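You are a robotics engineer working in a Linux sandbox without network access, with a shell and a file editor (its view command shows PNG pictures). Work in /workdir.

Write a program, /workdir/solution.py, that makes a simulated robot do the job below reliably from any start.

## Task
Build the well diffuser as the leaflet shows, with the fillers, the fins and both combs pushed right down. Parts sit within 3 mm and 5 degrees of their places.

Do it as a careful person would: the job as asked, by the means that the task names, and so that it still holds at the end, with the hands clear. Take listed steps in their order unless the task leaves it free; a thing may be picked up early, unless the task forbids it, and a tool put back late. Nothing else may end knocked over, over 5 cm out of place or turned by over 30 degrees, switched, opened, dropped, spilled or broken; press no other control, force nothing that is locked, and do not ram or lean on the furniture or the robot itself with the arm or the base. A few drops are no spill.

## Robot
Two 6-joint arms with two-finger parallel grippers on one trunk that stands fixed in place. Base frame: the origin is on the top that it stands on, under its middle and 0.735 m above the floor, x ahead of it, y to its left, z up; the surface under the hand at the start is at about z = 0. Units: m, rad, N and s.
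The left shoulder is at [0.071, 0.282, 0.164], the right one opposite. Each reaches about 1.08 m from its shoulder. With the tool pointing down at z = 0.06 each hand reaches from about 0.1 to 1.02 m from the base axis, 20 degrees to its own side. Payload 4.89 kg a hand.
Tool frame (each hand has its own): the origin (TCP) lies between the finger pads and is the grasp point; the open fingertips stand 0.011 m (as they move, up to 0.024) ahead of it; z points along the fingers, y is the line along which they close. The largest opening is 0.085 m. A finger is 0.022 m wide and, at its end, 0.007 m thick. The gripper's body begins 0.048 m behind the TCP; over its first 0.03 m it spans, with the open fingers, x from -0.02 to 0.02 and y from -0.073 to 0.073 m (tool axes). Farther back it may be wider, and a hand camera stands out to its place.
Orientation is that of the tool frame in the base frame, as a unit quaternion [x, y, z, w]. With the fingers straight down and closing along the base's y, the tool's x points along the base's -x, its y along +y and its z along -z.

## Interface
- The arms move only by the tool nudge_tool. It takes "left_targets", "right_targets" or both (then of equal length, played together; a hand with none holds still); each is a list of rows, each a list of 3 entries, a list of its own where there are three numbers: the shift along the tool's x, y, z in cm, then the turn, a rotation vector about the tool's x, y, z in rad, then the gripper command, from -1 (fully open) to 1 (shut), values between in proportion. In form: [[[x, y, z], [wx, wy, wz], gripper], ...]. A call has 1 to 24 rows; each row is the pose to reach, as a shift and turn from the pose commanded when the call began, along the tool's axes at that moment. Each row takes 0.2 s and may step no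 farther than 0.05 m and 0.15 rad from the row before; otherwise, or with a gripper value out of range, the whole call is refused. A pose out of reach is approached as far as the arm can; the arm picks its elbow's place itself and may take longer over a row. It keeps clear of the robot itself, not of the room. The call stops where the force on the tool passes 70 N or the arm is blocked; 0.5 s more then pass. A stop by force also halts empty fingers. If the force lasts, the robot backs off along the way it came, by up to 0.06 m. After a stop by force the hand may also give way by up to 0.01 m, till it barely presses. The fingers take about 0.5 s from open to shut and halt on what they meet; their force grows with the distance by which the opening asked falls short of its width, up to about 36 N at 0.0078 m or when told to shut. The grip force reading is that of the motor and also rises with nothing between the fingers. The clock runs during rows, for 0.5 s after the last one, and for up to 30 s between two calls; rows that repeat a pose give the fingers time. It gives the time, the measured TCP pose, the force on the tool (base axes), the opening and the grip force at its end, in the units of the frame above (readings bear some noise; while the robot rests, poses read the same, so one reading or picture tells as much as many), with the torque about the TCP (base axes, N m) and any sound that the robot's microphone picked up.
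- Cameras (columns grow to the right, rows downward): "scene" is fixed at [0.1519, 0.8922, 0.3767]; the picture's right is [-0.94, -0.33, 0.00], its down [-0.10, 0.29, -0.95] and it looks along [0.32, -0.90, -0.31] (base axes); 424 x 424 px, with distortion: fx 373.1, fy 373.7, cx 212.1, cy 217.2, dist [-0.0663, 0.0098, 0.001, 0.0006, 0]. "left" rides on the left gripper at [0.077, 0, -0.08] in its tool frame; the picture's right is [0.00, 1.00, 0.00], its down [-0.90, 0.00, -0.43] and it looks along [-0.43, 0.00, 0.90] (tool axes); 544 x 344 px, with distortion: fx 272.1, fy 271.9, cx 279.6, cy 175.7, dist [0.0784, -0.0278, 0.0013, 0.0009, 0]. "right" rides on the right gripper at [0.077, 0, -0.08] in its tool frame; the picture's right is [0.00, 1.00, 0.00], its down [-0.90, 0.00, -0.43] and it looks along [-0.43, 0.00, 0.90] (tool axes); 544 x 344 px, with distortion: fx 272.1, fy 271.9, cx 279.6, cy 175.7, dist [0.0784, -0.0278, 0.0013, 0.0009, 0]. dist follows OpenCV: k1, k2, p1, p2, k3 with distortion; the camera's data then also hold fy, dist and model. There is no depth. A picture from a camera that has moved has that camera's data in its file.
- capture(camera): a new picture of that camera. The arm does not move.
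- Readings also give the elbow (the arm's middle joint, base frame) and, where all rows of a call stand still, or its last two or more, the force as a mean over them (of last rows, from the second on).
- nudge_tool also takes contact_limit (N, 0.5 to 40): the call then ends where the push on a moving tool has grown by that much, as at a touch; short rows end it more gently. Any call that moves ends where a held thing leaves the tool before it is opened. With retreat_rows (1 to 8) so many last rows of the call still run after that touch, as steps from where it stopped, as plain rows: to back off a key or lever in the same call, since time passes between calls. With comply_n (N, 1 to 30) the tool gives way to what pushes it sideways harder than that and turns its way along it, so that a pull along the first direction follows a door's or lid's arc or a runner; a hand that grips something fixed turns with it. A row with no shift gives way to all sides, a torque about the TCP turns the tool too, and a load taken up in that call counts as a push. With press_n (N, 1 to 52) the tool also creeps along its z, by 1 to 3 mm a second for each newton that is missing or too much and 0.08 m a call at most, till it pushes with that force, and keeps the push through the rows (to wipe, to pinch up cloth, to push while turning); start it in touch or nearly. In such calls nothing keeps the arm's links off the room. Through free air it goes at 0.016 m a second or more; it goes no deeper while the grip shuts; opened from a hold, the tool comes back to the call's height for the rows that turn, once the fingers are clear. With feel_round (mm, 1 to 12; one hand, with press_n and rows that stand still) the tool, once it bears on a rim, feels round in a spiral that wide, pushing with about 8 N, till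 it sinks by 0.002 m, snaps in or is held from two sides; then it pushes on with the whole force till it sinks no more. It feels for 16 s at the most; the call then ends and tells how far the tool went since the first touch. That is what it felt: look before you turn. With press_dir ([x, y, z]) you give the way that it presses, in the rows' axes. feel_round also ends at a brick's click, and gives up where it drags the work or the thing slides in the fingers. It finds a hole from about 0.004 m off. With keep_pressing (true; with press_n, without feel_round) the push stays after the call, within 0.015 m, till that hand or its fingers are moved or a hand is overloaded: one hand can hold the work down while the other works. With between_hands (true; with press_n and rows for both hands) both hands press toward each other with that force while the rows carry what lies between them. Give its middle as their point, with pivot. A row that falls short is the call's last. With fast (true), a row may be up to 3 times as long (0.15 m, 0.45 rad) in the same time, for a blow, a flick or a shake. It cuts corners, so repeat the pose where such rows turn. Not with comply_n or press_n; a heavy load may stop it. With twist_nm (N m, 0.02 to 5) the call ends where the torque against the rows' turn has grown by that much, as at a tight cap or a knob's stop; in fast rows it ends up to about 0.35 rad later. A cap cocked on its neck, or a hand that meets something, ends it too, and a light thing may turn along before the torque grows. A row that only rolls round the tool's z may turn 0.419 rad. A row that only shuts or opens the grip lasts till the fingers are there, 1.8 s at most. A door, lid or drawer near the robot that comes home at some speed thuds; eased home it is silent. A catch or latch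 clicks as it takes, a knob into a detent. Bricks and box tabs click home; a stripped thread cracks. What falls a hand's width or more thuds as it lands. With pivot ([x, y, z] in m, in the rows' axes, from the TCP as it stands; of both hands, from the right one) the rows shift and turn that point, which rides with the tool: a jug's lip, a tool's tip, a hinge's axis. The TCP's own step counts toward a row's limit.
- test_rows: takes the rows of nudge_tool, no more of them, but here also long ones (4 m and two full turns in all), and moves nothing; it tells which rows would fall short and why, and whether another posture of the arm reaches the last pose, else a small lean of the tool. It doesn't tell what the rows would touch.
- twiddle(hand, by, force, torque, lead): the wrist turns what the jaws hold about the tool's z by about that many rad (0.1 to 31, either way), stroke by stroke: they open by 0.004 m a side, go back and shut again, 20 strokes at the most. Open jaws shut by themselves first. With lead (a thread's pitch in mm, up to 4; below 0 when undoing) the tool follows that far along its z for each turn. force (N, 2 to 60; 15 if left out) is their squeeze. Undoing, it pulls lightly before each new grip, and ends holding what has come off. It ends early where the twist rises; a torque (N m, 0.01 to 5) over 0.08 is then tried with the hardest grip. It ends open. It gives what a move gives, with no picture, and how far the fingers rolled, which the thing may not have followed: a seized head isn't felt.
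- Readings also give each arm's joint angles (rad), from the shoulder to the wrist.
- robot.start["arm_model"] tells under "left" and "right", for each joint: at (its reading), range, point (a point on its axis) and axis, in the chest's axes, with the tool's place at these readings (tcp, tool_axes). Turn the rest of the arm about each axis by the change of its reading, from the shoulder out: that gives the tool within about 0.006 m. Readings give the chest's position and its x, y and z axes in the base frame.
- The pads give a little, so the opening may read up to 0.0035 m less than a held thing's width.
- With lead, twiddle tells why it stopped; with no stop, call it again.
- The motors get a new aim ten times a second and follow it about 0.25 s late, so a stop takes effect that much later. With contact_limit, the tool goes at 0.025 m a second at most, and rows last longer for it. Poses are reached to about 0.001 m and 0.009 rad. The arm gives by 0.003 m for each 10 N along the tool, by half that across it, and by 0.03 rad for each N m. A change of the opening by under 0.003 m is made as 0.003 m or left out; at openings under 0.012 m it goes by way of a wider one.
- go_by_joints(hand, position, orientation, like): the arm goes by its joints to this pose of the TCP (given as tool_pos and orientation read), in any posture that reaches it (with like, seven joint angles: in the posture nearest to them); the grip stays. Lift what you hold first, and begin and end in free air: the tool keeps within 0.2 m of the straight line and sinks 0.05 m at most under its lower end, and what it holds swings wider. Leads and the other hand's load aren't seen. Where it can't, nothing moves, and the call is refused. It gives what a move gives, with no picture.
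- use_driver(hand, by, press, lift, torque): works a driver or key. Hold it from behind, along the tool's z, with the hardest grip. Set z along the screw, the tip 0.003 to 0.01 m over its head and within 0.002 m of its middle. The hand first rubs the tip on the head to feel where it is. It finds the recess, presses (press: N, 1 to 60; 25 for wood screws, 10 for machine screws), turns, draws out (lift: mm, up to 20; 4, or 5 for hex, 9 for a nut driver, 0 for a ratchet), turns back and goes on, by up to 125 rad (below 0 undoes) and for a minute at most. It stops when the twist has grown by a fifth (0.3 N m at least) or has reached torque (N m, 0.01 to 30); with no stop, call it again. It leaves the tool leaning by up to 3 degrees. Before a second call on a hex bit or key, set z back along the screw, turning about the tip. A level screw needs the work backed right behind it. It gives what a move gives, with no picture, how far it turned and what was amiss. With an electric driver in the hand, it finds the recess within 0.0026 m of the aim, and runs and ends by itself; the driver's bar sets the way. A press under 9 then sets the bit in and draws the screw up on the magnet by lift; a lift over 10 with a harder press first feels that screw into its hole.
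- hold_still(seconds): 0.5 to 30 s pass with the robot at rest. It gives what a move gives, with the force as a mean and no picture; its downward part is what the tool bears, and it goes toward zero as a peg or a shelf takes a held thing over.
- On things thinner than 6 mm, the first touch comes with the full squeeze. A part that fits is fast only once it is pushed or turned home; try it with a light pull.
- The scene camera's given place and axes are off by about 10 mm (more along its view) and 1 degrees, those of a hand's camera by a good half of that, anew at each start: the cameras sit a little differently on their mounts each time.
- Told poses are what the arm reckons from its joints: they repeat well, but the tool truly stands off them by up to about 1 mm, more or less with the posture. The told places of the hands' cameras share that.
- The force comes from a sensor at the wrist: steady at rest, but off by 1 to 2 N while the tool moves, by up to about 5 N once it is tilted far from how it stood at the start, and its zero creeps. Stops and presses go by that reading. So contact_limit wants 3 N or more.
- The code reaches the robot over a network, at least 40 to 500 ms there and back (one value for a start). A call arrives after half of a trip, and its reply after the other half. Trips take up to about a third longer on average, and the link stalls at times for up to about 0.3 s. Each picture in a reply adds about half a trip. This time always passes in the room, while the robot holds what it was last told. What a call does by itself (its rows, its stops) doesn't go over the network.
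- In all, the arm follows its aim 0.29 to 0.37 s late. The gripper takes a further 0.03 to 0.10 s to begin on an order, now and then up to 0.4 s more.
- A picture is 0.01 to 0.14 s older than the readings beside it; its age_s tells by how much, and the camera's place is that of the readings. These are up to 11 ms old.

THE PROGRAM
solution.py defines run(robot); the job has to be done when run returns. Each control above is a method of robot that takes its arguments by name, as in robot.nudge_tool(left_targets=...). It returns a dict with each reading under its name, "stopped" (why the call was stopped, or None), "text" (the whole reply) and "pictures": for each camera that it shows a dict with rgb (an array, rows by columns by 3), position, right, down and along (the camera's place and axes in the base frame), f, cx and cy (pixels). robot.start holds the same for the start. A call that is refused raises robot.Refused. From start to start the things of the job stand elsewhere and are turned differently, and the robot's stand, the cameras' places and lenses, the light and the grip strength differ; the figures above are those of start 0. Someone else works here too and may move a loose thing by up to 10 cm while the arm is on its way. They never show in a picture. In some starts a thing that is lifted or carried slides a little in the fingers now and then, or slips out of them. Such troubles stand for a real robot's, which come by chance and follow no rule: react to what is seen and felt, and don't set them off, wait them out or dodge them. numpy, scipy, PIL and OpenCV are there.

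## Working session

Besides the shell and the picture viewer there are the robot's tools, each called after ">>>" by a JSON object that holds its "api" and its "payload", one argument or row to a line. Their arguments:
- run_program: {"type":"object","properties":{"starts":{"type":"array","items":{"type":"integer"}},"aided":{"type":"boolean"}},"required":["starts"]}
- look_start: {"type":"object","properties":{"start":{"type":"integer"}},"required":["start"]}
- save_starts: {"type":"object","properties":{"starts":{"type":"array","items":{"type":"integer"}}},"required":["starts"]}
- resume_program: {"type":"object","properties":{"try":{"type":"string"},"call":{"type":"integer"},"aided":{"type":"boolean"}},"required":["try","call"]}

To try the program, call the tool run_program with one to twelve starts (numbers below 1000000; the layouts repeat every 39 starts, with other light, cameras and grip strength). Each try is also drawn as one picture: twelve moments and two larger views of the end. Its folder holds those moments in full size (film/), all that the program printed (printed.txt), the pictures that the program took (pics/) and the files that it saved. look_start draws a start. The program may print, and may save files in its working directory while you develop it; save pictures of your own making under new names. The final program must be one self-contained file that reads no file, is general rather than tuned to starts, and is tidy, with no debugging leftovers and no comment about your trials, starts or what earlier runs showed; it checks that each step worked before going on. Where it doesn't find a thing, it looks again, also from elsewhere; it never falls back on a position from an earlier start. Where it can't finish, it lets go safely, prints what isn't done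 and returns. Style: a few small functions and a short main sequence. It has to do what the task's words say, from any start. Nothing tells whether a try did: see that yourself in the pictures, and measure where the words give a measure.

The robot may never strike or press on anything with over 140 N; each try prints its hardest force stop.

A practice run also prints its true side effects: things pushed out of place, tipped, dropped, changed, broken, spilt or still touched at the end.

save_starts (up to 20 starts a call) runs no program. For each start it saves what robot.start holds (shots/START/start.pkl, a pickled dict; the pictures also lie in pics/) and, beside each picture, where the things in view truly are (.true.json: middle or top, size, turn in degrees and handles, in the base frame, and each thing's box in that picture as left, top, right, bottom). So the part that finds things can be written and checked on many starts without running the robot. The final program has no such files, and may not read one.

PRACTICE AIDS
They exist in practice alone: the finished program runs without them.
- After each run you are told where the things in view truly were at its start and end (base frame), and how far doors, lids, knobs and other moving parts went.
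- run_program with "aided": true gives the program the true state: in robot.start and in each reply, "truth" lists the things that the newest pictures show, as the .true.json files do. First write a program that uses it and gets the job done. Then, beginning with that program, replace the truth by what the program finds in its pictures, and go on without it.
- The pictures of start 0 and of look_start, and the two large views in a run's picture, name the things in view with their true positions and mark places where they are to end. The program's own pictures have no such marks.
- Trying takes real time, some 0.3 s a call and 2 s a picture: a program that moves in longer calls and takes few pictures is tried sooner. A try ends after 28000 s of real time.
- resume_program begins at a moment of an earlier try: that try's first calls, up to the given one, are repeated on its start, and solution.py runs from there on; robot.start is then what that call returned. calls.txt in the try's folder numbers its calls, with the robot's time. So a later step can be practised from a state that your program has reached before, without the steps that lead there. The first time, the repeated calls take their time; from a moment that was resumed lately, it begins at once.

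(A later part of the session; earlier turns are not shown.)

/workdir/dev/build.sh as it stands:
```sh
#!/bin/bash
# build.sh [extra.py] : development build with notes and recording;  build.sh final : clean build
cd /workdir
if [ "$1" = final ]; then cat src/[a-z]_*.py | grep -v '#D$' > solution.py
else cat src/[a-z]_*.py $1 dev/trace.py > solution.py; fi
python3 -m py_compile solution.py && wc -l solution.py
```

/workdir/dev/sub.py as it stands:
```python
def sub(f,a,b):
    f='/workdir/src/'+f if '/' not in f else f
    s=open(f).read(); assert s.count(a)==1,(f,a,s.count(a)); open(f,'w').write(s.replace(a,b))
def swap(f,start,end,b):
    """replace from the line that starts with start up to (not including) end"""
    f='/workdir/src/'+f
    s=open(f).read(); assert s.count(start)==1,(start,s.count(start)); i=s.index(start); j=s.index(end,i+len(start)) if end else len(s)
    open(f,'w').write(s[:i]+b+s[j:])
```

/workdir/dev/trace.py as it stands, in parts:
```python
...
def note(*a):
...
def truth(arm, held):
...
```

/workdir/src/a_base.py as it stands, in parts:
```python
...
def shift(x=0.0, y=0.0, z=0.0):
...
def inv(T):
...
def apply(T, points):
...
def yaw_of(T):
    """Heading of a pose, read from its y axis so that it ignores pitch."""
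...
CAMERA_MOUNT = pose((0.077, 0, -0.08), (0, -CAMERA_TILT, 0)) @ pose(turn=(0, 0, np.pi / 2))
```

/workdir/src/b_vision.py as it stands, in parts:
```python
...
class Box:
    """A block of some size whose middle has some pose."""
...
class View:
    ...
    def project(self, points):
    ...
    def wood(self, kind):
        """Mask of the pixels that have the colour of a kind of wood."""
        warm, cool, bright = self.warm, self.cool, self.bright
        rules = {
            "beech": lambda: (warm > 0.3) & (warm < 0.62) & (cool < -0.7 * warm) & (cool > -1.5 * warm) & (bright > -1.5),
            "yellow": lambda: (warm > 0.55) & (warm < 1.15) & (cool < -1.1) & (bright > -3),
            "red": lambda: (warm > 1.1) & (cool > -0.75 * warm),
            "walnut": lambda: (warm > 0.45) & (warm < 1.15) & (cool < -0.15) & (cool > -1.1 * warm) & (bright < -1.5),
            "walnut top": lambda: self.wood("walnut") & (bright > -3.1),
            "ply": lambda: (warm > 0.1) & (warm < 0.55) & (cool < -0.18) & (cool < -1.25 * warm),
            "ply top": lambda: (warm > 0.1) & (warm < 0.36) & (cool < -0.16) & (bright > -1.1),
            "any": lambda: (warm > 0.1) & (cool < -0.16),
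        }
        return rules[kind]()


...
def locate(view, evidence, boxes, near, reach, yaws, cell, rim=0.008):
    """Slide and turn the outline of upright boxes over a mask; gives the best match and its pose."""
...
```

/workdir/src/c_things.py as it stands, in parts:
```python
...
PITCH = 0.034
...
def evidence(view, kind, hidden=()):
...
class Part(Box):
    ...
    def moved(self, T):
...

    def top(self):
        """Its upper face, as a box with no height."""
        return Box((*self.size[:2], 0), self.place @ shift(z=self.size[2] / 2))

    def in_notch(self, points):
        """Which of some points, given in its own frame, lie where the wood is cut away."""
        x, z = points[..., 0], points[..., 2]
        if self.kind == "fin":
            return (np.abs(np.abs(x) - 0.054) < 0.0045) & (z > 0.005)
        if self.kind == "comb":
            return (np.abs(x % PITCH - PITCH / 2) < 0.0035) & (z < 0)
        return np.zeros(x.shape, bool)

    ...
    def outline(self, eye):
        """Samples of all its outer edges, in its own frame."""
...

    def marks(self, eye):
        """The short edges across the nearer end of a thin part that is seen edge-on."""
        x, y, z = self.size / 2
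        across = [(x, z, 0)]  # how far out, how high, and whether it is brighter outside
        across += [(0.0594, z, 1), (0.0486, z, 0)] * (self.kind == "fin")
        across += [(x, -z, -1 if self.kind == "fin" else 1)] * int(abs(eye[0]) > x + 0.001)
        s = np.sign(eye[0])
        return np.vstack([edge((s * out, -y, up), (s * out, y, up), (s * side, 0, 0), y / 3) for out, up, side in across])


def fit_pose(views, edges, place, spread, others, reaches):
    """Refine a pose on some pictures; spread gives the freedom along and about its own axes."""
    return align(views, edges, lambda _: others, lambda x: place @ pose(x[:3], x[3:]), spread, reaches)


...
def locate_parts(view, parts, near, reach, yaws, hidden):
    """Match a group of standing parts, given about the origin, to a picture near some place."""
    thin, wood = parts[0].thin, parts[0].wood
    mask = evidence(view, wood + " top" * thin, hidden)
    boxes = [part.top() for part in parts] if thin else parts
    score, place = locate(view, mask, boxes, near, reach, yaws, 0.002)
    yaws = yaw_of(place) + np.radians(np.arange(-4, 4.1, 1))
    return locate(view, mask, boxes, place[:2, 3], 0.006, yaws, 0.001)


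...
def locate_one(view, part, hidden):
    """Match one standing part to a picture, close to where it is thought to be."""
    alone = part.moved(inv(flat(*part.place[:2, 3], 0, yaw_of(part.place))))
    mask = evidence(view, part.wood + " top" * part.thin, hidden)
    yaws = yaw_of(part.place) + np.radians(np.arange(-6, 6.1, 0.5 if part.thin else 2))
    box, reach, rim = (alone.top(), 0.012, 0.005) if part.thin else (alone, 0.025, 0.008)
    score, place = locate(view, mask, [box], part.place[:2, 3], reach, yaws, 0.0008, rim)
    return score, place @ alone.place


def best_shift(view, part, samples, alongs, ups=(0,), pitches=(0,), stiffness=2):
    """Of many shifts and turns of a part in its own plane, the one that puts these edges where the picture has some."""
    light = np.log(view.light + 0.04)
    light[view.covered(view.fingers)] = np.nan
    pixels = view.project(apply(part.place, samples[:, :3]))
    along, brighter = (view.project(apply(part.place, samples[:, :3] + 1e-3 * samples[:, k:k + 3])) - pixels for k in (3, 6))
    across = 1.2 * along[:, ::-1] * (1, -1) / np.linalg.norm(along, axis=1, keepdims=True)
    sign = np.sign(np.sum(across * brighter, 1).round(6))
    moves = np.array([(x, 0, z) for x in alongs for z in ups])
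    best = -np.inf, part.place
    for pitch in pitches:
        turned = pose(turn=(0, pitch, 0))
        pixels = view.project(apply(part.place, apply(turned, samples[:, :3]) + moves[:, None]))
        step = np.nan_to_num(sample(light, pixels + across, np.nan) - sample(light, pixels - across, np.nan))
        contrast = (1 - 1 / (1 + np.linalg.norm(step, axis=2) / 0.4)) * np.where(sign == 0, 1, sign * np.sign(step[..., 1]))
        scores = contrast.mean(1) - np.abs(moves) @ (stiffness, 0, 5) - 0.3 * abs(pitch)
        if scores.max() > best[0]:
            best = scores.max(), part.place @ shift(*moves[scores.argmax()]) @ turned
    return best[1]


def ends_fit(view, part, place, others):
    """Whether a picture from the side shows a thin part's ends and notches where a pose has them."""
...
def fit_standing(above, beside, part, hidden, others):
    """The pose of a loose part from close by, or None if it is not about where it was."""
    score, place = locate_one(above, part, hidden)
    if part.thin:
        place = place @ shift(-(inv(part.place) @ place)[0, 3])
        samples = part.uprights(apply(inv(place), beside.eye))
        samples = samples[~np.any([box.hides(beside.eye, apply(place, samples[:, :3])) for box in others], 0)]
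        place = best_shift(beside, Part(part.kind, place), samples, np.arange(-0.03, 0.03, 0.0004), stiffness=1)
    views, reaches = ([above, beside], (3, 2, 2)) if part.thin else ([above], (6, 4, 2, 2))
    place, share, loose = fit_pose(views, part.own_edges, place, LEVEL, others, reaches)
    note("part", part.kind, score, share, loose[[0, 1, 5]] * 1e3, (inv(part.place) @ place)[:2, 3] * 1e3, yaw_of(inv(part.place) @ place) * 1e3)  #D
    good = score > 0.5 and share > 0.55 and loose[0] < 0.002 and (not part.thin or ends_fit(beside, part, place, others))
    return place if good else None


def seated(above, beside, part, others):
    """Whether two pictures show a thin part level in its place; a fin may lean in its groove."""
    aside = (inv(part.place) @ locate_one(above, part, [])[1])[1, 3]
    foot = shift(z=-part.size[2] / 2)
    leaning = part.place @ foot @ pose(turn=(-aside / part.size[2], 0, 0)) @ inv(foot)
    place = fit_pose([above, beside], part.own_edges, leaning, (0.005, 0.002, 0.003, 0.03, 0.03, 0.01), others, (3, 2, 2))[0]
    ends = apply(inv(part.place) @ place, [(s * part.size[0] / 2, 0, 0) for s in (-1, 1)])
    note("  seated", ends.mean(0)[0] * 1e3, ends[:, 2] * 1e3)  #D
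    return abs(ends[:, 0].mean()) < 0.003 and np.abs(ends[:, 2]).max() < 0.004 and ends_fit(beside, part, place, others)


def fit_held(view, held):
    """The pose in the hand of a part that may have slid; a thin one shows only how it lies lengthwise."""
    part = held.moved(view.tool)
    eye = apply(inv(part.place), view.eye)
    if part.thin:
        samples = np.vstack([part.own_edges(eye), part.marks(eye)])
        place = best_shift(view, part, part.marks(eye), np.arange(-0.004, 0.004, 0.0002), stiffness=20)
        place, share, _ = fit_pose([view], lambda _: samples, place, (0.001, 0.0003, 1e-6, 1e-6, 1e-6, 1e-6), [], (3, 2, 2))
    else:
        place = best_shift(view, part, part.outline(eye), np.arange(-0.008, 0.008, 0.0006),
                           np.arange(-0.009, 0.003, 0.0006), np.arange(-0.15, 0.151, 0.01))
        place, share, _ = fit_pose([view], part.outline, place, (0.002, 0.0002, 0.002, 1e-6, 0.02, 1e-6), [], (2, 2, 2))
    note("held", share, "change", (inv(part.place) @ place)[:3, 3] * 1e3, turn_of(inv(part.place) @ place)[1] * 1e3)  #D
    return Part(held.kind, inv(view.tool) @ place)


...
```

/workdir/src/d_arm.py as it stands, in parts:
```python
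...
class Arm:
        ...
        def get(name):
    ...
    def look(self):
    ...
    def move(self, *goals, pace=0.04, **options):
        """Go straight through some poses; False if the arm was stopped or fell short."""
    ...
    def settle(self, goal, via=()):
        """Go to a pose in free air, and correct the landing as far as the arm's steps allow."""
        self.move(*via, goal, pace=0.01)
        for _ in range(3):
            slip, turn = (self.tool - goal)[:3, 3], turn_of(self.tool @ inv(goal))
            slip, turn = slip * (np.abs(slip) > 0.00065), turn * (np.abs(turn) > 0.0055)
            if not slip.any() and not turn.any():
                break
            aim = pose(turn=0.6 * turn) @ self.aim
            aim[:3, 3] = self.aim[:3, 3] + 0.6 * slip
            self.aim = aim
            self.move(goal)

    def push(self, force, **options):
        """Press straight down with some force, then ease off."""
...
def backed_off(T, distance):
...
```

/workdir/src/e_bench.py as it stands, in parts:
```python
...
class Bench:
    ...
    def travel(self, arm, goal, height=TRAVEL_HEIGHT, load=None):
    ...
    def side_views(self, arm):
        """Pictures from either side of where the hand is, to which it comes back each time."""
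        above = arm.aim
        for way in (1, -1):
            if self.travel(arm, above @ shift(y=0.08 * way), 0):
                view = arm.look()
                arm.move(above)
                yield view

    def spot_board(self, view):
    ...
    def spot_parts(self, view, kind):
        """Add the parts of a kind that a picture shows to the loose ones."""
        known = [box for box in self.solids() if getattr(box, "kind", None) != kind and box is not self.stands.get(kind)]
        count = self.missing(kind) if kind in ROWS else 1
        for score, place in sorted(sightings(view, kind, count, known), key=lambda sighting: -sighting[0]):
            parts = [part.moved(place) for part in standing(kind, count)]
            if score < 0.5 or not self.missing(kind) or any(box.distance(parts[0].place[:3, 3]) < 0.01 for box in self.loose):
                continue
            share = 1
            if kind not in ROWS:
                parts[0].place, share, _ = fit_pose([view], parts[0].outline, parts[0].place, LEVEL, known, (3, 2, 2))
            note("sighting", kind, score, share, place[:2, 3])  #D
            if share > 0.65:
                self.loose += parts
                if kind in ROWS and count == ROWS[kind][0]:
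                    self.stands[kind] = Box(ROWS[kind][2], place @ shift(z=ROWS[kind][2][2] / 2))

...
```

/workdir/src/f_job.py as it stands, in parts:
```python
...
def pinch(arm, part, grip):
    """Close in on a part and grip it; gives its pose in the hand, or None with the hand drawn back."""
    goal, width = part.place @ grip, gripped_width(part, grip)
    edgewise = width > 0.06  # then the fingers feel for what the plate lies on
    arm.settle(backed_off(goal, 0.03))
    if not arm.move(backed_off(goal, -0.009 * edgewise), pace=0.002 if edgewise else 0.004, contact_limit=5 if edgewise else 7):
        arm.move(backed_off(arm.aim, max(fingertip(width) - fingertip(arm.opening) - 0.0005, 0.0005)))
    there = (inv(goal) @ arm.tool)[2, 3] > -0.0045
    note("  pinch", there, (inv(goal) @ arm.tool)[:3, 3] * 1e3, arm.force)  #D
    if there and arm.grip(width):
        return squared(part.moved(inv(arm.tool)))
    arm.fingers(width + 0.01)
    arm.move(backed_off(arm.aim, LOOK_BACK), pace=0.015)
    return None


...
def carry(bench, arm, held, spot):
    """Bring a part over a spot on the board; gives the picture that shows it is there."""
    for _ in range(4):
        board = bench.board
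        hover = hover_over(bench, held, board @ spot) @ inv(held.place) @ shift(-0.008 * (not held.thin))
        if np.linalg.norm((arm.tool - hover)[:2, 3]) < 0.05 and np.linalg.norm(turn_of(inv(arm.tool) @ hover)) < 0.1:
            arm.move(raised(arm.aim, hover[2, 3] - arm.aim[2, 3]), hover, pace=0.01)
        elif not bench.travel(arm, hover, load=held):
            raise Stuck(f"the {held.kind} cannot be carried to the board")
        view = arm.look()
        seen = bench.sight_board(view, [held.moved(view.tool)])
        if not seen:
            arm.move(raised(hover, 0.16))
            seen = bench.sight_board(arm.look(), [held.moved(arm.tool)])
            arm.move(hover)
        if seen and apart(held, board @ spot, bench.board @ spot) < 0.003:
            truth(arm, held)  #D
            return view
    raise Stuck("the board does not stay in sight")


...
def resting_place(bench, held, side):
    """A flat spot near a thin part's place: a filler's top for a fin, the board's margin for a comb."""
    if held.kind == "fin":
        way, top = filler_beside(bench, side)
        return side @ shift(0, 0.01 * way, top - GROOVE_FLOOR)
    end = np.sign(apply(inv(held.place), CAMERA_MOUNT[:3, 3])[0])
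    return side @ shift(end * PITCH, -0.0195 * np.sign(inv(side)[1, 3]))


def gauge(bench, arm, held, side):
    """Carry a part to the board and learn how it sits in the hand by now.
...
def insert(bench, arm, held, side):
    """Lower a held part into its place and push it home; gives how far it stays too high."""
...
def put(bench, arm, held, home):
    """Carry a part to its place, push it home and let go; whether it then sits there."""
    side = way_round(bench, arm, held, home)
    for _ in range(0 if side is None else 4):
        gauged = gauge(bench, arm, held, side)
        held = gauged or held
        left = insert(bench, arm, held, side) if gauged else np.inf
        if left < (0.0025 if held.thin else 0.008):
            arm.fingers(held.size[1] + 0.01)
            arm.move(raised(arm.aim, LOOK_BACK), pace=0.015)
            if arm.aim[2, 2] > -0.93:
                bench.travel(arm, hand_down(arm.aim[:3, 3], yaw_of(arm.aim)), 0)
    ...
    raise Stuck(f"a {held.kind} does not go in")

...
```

```bash
cd /workdir/dev; cat > e1.py <<'E'
from sub import *
sub('b_vision.py','''            "walnut top": lambda: self.wood("walnut") & (bright > -3.1),\n''','')
swap('c_things.py','    def top(self):','    def in_notch','''    def showing(self):
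        """The box and the colour that tell it from above; fins stand so close that only their tops do."""
        if self.kind == "fin":
            return Box((*self.size[:2], 0), self.place @ shift(z=self.size[2] / 2)), "ply top"
        return self, self.wood

''')
swap('c_things.py','    thin, wood = parts[0].thin','    score, place = locate(view, mask, boxes, near','''    mask, boxes = evidence(view, parts[0].showing()[1], hidden), [part.showing()[0] for part in parts]
''')
swap('c_things.py','    mask = evidence(view, part.wood + " top"','    return score, place @ alone','''    box, wood = alone.showing()
    yaws = yaw_of(part.place) + np.radians(np.arange(-6, 6.1, 0.5 if part.thin else 2))
    reach, rim = {"fin": (0.012, 0.005), "comb": (0.016, 0.005)}.get(part.kind, (0.025, 0.008))
    score, place = locate(view, evidence(view, wood, hidden), [box], part.place[:2, 3], reach, yaws, 0.0008, rim)
''')
sub('c_things.py','''    good = score > 0.5 and share > 0.55 and loose[0] < 0.002 and (not part.thin or ends_fit(beside, part, place, others))
''','''    good = share > 0.55 and loose[0] < 0.002 and (ends_fit(beside, part, place, others) if part.thin else score > 0.5)
''')
sub('c_things.py','''np.abs(ends[:, 2]).max() < 0.004 and''','''np.abs(ends[:, 2]).max() < 0.03 * part.size[0] and''')
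sub('e_bench.py','if score < 0.5 or not self.missing','if score < 0.45 or not self.missing')
sub('e_bench.py','''                view = arm.look()
                arm.move(above)
                yield view''','''                view = arm.look()
                if not self.travel(arm, above, 0):
                    return
                yield view''')
sub('d_arm.py','''        self.move(*via, goal, pace=0.01)
        for _ in range(3):''','''        if not self.move(*via, goal, pace=0.01):
            return False
        for _ in range(3):''')
sub('d_arm.py','''            self.aim = aim
            self.move(goal)
''','''            self.aim = aim
            self.move(goal)
        return True
''')
sub('d_arm.py','''correct the landing as far as the arm's steps allow."""''','''correct the landing as far as the arm's steps allow; False if it fell short."""''')
sub('f_job.py','''    arm.settle(backed_off(goal, 0.03))
    if not arm.move(backed_off(goal, -0.009 * edgewise), pace=0.002 if edgewise else 0.004, contact_limit=5 if edgewise else 7):
''','''    if (arm.settle(backed_off(goal, 0.03))
            and not arm.move(backed_off(goal, -0.009 * edgewise), pace=0.002 if edgewise else 0.004, contact_limit=5 if edgewise else 7)):
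''')
E
python3 e1.py; ./n.sh 034_start15 | awk -F'[][]' '$2>=585 && $2<=612' | grep -v "push "; ./n.sh 034_start1 | awk -F'[][]' '($2>=505 && $2<=520)||($2>=160 && $2<=172)'| grep -v "push ";  ./n.sh 033_start32 | awk -F'[][]' '($2>=86 && $2<=96)||($2>=130 && $2<=141)||($2>=428 && $2<=442)'| grep -v "push "
```

```text
[587] part comb 0.622 0.832 [0.158 0.079 0.995] [-0.842 0.821] -7.54
[587] ends 0.655
[592] pinch True [0.299 -0.165 -0.055] [0.4 -0.7 -0.2]
[593] gripped 0.0059
[598] board 0.865 outline 2 [0.353 0.054] -2.05
[598] true in hand [-0.463 0.516 -0.282] tilt 0
[602] rested [-0.55 -0.598 0.224] [3.6 -0.7 1.1] [-0.7 -1.8 3.]
[603] board 0.809 outline 121 [-0.361 -0.936] 2.96
[603] true in hand [0.168 0.505 -0.004] tilt 1
[603] held 0.604 change [-3.9 -0.1 0.] -2.72e-07
[606] lowered True off [-0.1 0.1 31.7] [0.3 -1. -0.3]
[608] felt False off [4.6 0.1 0.] [0.3 -0.6 0.3]
[610] pushed False off [4.8 0.6 0.] [-0.1 -1.3 2.5]
[160] gripped 0.0283
[165] board 0.957 outline 0 [-0.062 -0.004] -0.062
[165] true in hand [0.339 0.573 -0.366] tilt 1
[165] held 0.787 change [1. 0.3 -1.5] -10
[168] lowered True off [-0.6 -0.6 13.] [0. 0.3 1.1]
[170] felt False off [0.5 0.7 -1.5] [-0.5 -0.8 2.5]
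[172] pushed False off [0.6 0.8 -1.5] [-0.5 -0.8 3.3]
[507] board 0.679 outline 4 [-1.1 0.5] 3.32
[507] true in hand [0.205 0.057 -0.32] tilt 0
[511] rested [-0.168 0.198 -0.111] [2.5 -1.1 -0.1] [-0.6 -0.2 3.4]
[512] board 0.588 outline 81 [0.187 0.534] 2.25
[512] true in hand [0.132 0.335 -0.002] tilt 0
[512] held 0.895 change [-0.107 -0.289 -0.] 1.49e-06
[515] lowered True off [0.2 -0. 30.9] [0.6 0.5 0.4]
[517] felt False off [0.178 -0.016 -0.557] [1.8 1.4 4.5]
[519] pushed False off [0.178 -0.516 -0.557] [2.3 1.5 2.5]
[87] board 0.987 outline 3 [-0.4 -1.6] -0.34
[87] true in hand [0.135 0.252 -0.423] tilt 0
[87] held 0.672 change [-1.1 0.1 -1.1] -1.76
[92] lowered True off [0. 0.1 9.9] [-0.7 0.2 -0.9]
[94] felt False off [0.2 0.5 -3.] [-0.4 -0.2 2.7]
[96] pushed False off [0.3 0.6 -3.] [-0.9 -0.8 3.]
[134] board 0.988 outline 2 [-0.323 -0.633] -0.354
[134] true in hand [0.4 1.2 0.2] tilt 0
[134] held 0.836 change [-1.1 -0.2 -1.7] -10.8
[137] lowered True off [-0.3 -0. 9.5] [-1.1 0.9 -1.1]
[139] felt False off [0.1 0.9 -3.3] [0.6 0.1 0.6]
[141] pushed False off [0.2 0.9 -3.4] [-1.3 2.3 5.]
[429] board 0.878 outline 4 [0.375 0.933] 11.4
[429] true in hand [-0.18 -0.583 0.502] tilt 0
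[433] rested [0.235 -0.098 -0.153] [-1. -0.1 -0.9] [-0.4 0.6 0.6]
[434] board 0.895 outline 53 [0.21 0.064] 1.59
[434] true in hand [0.167 -0.64 -0.001] tilt 0
[434] held 0.582 change [0.254 0.115 0.] -1.7e-06
[438] lowered True off [-0. 0.7 47.2] [-0.5 1. -0.1]
[440] felt False off [0.9 -1.1 -0.6] [-0.9 0.4 0.6]
[442] pushed False off [1.1 -0.9 -0.7] [-1.3 0. 2.7]
```

```bash
cd /workdir/dev; cat > t29.py <<'E'
import glob,re,numpy as np
np.set_printoptions(precision=2,suppress=True,linewidth=200)
def nums(s): return [float(x) for x in re.findall(r'-?\d+\.?\d*(?:e-?\d+)?',s[s.index(']')+1:])]
R={}
for d in sorted(glob.glob('/workdir/runs/02[78]_*')+glob.glob('/workdir/runs/03[1-4]_*')):
    if d.endswith(('033_start2','033_start1')): continue
    L=[re.sub(' +',' ',l.strip()) for l in open(d+'/notes.txt')]; first=None
    for a,l in zip(L,L[1:]):
        if '==' in a: kind=a.split('== ')[1].split(' at')[0].split()[-2]; first=None
        if 'true in hand' in a and first is None: first=nums(a)
        if '] held' in l and 'true in hand' in a:
            t,h=nums(a),nums(l); R.setdefault(kind,[]).append((t[0],t[0]-h[1],t[1],t[1]-h[2],t[2],t[2]-h[3],h[0],first[2],first[3],t[3],h[4]))
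            if kind!='filler' and (abs(first[2])>2 or first[3]>2 or abs(t[0]-h[1])>1.5): print(d[-12:],kind,'first',first,'rested',t,'fit',h[:3])
for k,v in R.items():
    v=np.array(v); print(k,len(v),'rms x before/after, y, z',np.sqrt((v[:,:6]**2).mean(0)),'max',np.abs(v[:,:6]).max(0))
v=np.array(R['filler']); print(v[(np.abs(v[:,4])>1.5)|(v[:,9]>1)][:,[0,1,4,5,6,9,10]])
E
python3 t29.py
```

```text
s/027_start6 fin first [-2.1, -0.2, -5.1, 4.0] rested [0.205, 0.206, 0.002, 0.0] fit [0.673, 0.84, 0.425]
s/027_start6 comb first [3.0, -0.7, -12.7, 9.0] rested [0.666, -0.607, -0.002, 0.0] fit [0.915, 0.663, 0.364]
s/028_start5 fin first [2.9, 1.0, -5.5, 5.0] rested [0.6, 1.2, -0.0, 0.0] fit [0.815, 0.007, 0.546]
s/028_start5 fin first [2.9, 1.0, -5.5, 5.0] rested [1.8, 0.6, -0.0, 0.0] fit [0.922, 0.747, 0.563]
s/028_start5 fin first [2.2, 0.9, -3.9, 4.0] rested [0.18, 0.312, -0.003, 0.0] fit [0.717, -1.1, 0.4]
s/028_start5 fin first [1.6, 0.7, -3.1, 2.0] rested [-0.483, 0.959, -0.003, 0.0] fit [0.83, -1.7, 0.4]
s/028_start5 comb first [-1.2, -0.3, -0.7, 0.0] rested [-2.9, -0.7, -0.0, 0.0] fit [0.879, -0.002, -0.27]
/034_start15 comb first [-0.463, 0.516, -0.282, 0.0] rested [0.168, 0.505, -0.004, 1.0] fit [0.604, -3.9, -0.1]
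/034_start22 fin first [0.579, -0.747, -0.341, 0.0] rested [1.3, -1.2, 0.0, 0.0] fit [0.964, -0.243, 0.113]
filler 185 rms x before/after, y, z [0.92 1.05 0.51 0.54 1.06 1.45] max [7.5  7.7  1.2  1.45 8.3  3.03]
fin 199 rms x before/after, y, z [0.83 0.66 0.52 0.57 0.   0.  ] max [2.2  1.54 1.2  1.43 0.01 0.01]
comb 40 rms x before/after, y, z [1.03 0.94 0.49 0.54 0.22 0.22] max [3.2  4.07 1.   1.25 1.   1.  ]
[[ -0.5    0.2   -6.5    1.4    0.79   1.    23.4 ]
 [ -0.6    0.3   -4.4    1.9    0.85   0.    11.5 ]
 [  7.5    4.7    3.2    1.4    0.57   0.    21.  ]
 [ -0.1   -0.5   -5.     1.7    0.83   0.   -12.8 ]
 [  1.     0.4   -1.7    0.2    0.96   1.   -26.1 ]
 [  0.07   1.68   0.81   2.01   0.8    2.    -1.31]
 [ -5.3    1.7    8.3    2.4    0.81   2.    38.4 ]
 [  2.3    2.28   2.     2.17   0.88   1.    -4.87]
 [  1.9    1.83   1.9    1.83   0.87   1.    -4.69]
 [  1.6    1.51   2.3    2.17   0.9    1.     1.42]]
```

```bash
cd /workdir/dev; cat > e1.py <<'E'
from sub import *
swap('c_things.py','    def marks(','def fit_pose(','\n')
swap('c_things.py','def fit_held(','    note("held"','''def fit_held(view, held):
    """The pose in the hand of a filler that may have slid."""
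    part = held.moved(view.tool)
    place = best_shift(view, part, part.outline(apply(inv(part.place), view.eye)), np.arange(-0.008, 0.008, 0.0006),
                       np.arange(-0.009, 0.003, 0.0006), np.arange(-0.15, 0.151, 0.01))
    place, share, _ = fit_pose([view], part.outline, place, (0.002, 0.0002, 0.002, 1e-6, 0.02, 1e-6), [], (2, 2, 2))
''')
sub('c_things.py','''    along, brighter = (view.project(apply(part.place, samples[:, :3] + 1e-3 * samples[:, k:k + 3])) - pixels for k in (3, 6))
''','''    along = view.project(apply(part.place, samples[:, :3] + 1e-3 * samples[:, 3:6])) - pixels
''')
sub('c_things.py','''    sign = np.sign(np.sum(across * brighter, 1).round(6))
    moves''','''    moves''')
sub('c_things.py','''(1 - 1 / (1 + np.linalg.norm(step, axis=2) / 0.4)) * np.where(sign == 0, 1, sign * np.sign(step[..., 1]))''','''1 - 1 / (1 + np.linalg.norm(step, axis=2) / 0.4)''')
sub('f_job.py','''    end = np.sign(apply(inv(held.place), CAMERA_MOUNT[:3, 3])[0])
    return side @ shift(end * PITCH, -0.0195 * np.sign(inv(side)[1, 3]))''','''    return side @ shift(y=-0.0195 * np.sign(inv(side)[1, 3]))''')
sub('f_job.py','''    truth(arm, held)  #D
    return fit_held(view, held)''','''    truth(arm, held)  #D
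    return held''')
sub('f_job.py','''    for _ in range(0 if side is None else 4):
        gauged = gauge(bench, arm, held, side)
        held = gauged or held
        left = insert(bench, arm, held, side) if gauged else np.inf''','''    for along in () if side is None else (0, 0, 0.005, -0.005):
        gauged = gauge(bench, arm, held, side)
        held = gauged or held
        left = insert(bench, arm, held, side @ shift(along)) if gauged else np.inf''')
E
python3 e1.py; ./build.sh; sed -n '/^def gauge/,/^def feed_fin/p' ../src/f_job.py
```

```text
1569 solution.py
def gauge(bench, arm, held, side):
    """Carry a part to the board and learn how it sits in the hand by now.

    A thin part is first pressed on a flat spot, which sets it straight and tells how low it hangs."""
    if not held.thin:
        return fit_held(carry(bench, arm, held, side), held)
    spot = resting_place(bench, held, side)
    carry(bench, arm, held, spot)
    goal = bench.board @ spot @ inv(held.place)
    arm.move(raised(goal, arm.aim[2, 3] - goal[2, 3]), raised(goal, -0.003), pace=0.004, contact_limit=6)
    arm.push(12)
    note("  rested", (arm.tool - goal)[:3, 3] * 1e3, turn_of(inv(goal) @ arm.tool) * 1e3, arm.force)  #D
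    if abs((arm.tool - goal)[2, 3]) > 0.012:
        return None
    view = arm.look()
    held = squared(Part(held.kind, inv(view.tool) @ bench.board @ spot))
    bench.sight_board(view, [held.moved(view.tool)])
    truth(arm, held)  #D
    return held


def feed_fin(bench, arm, held, side):
```

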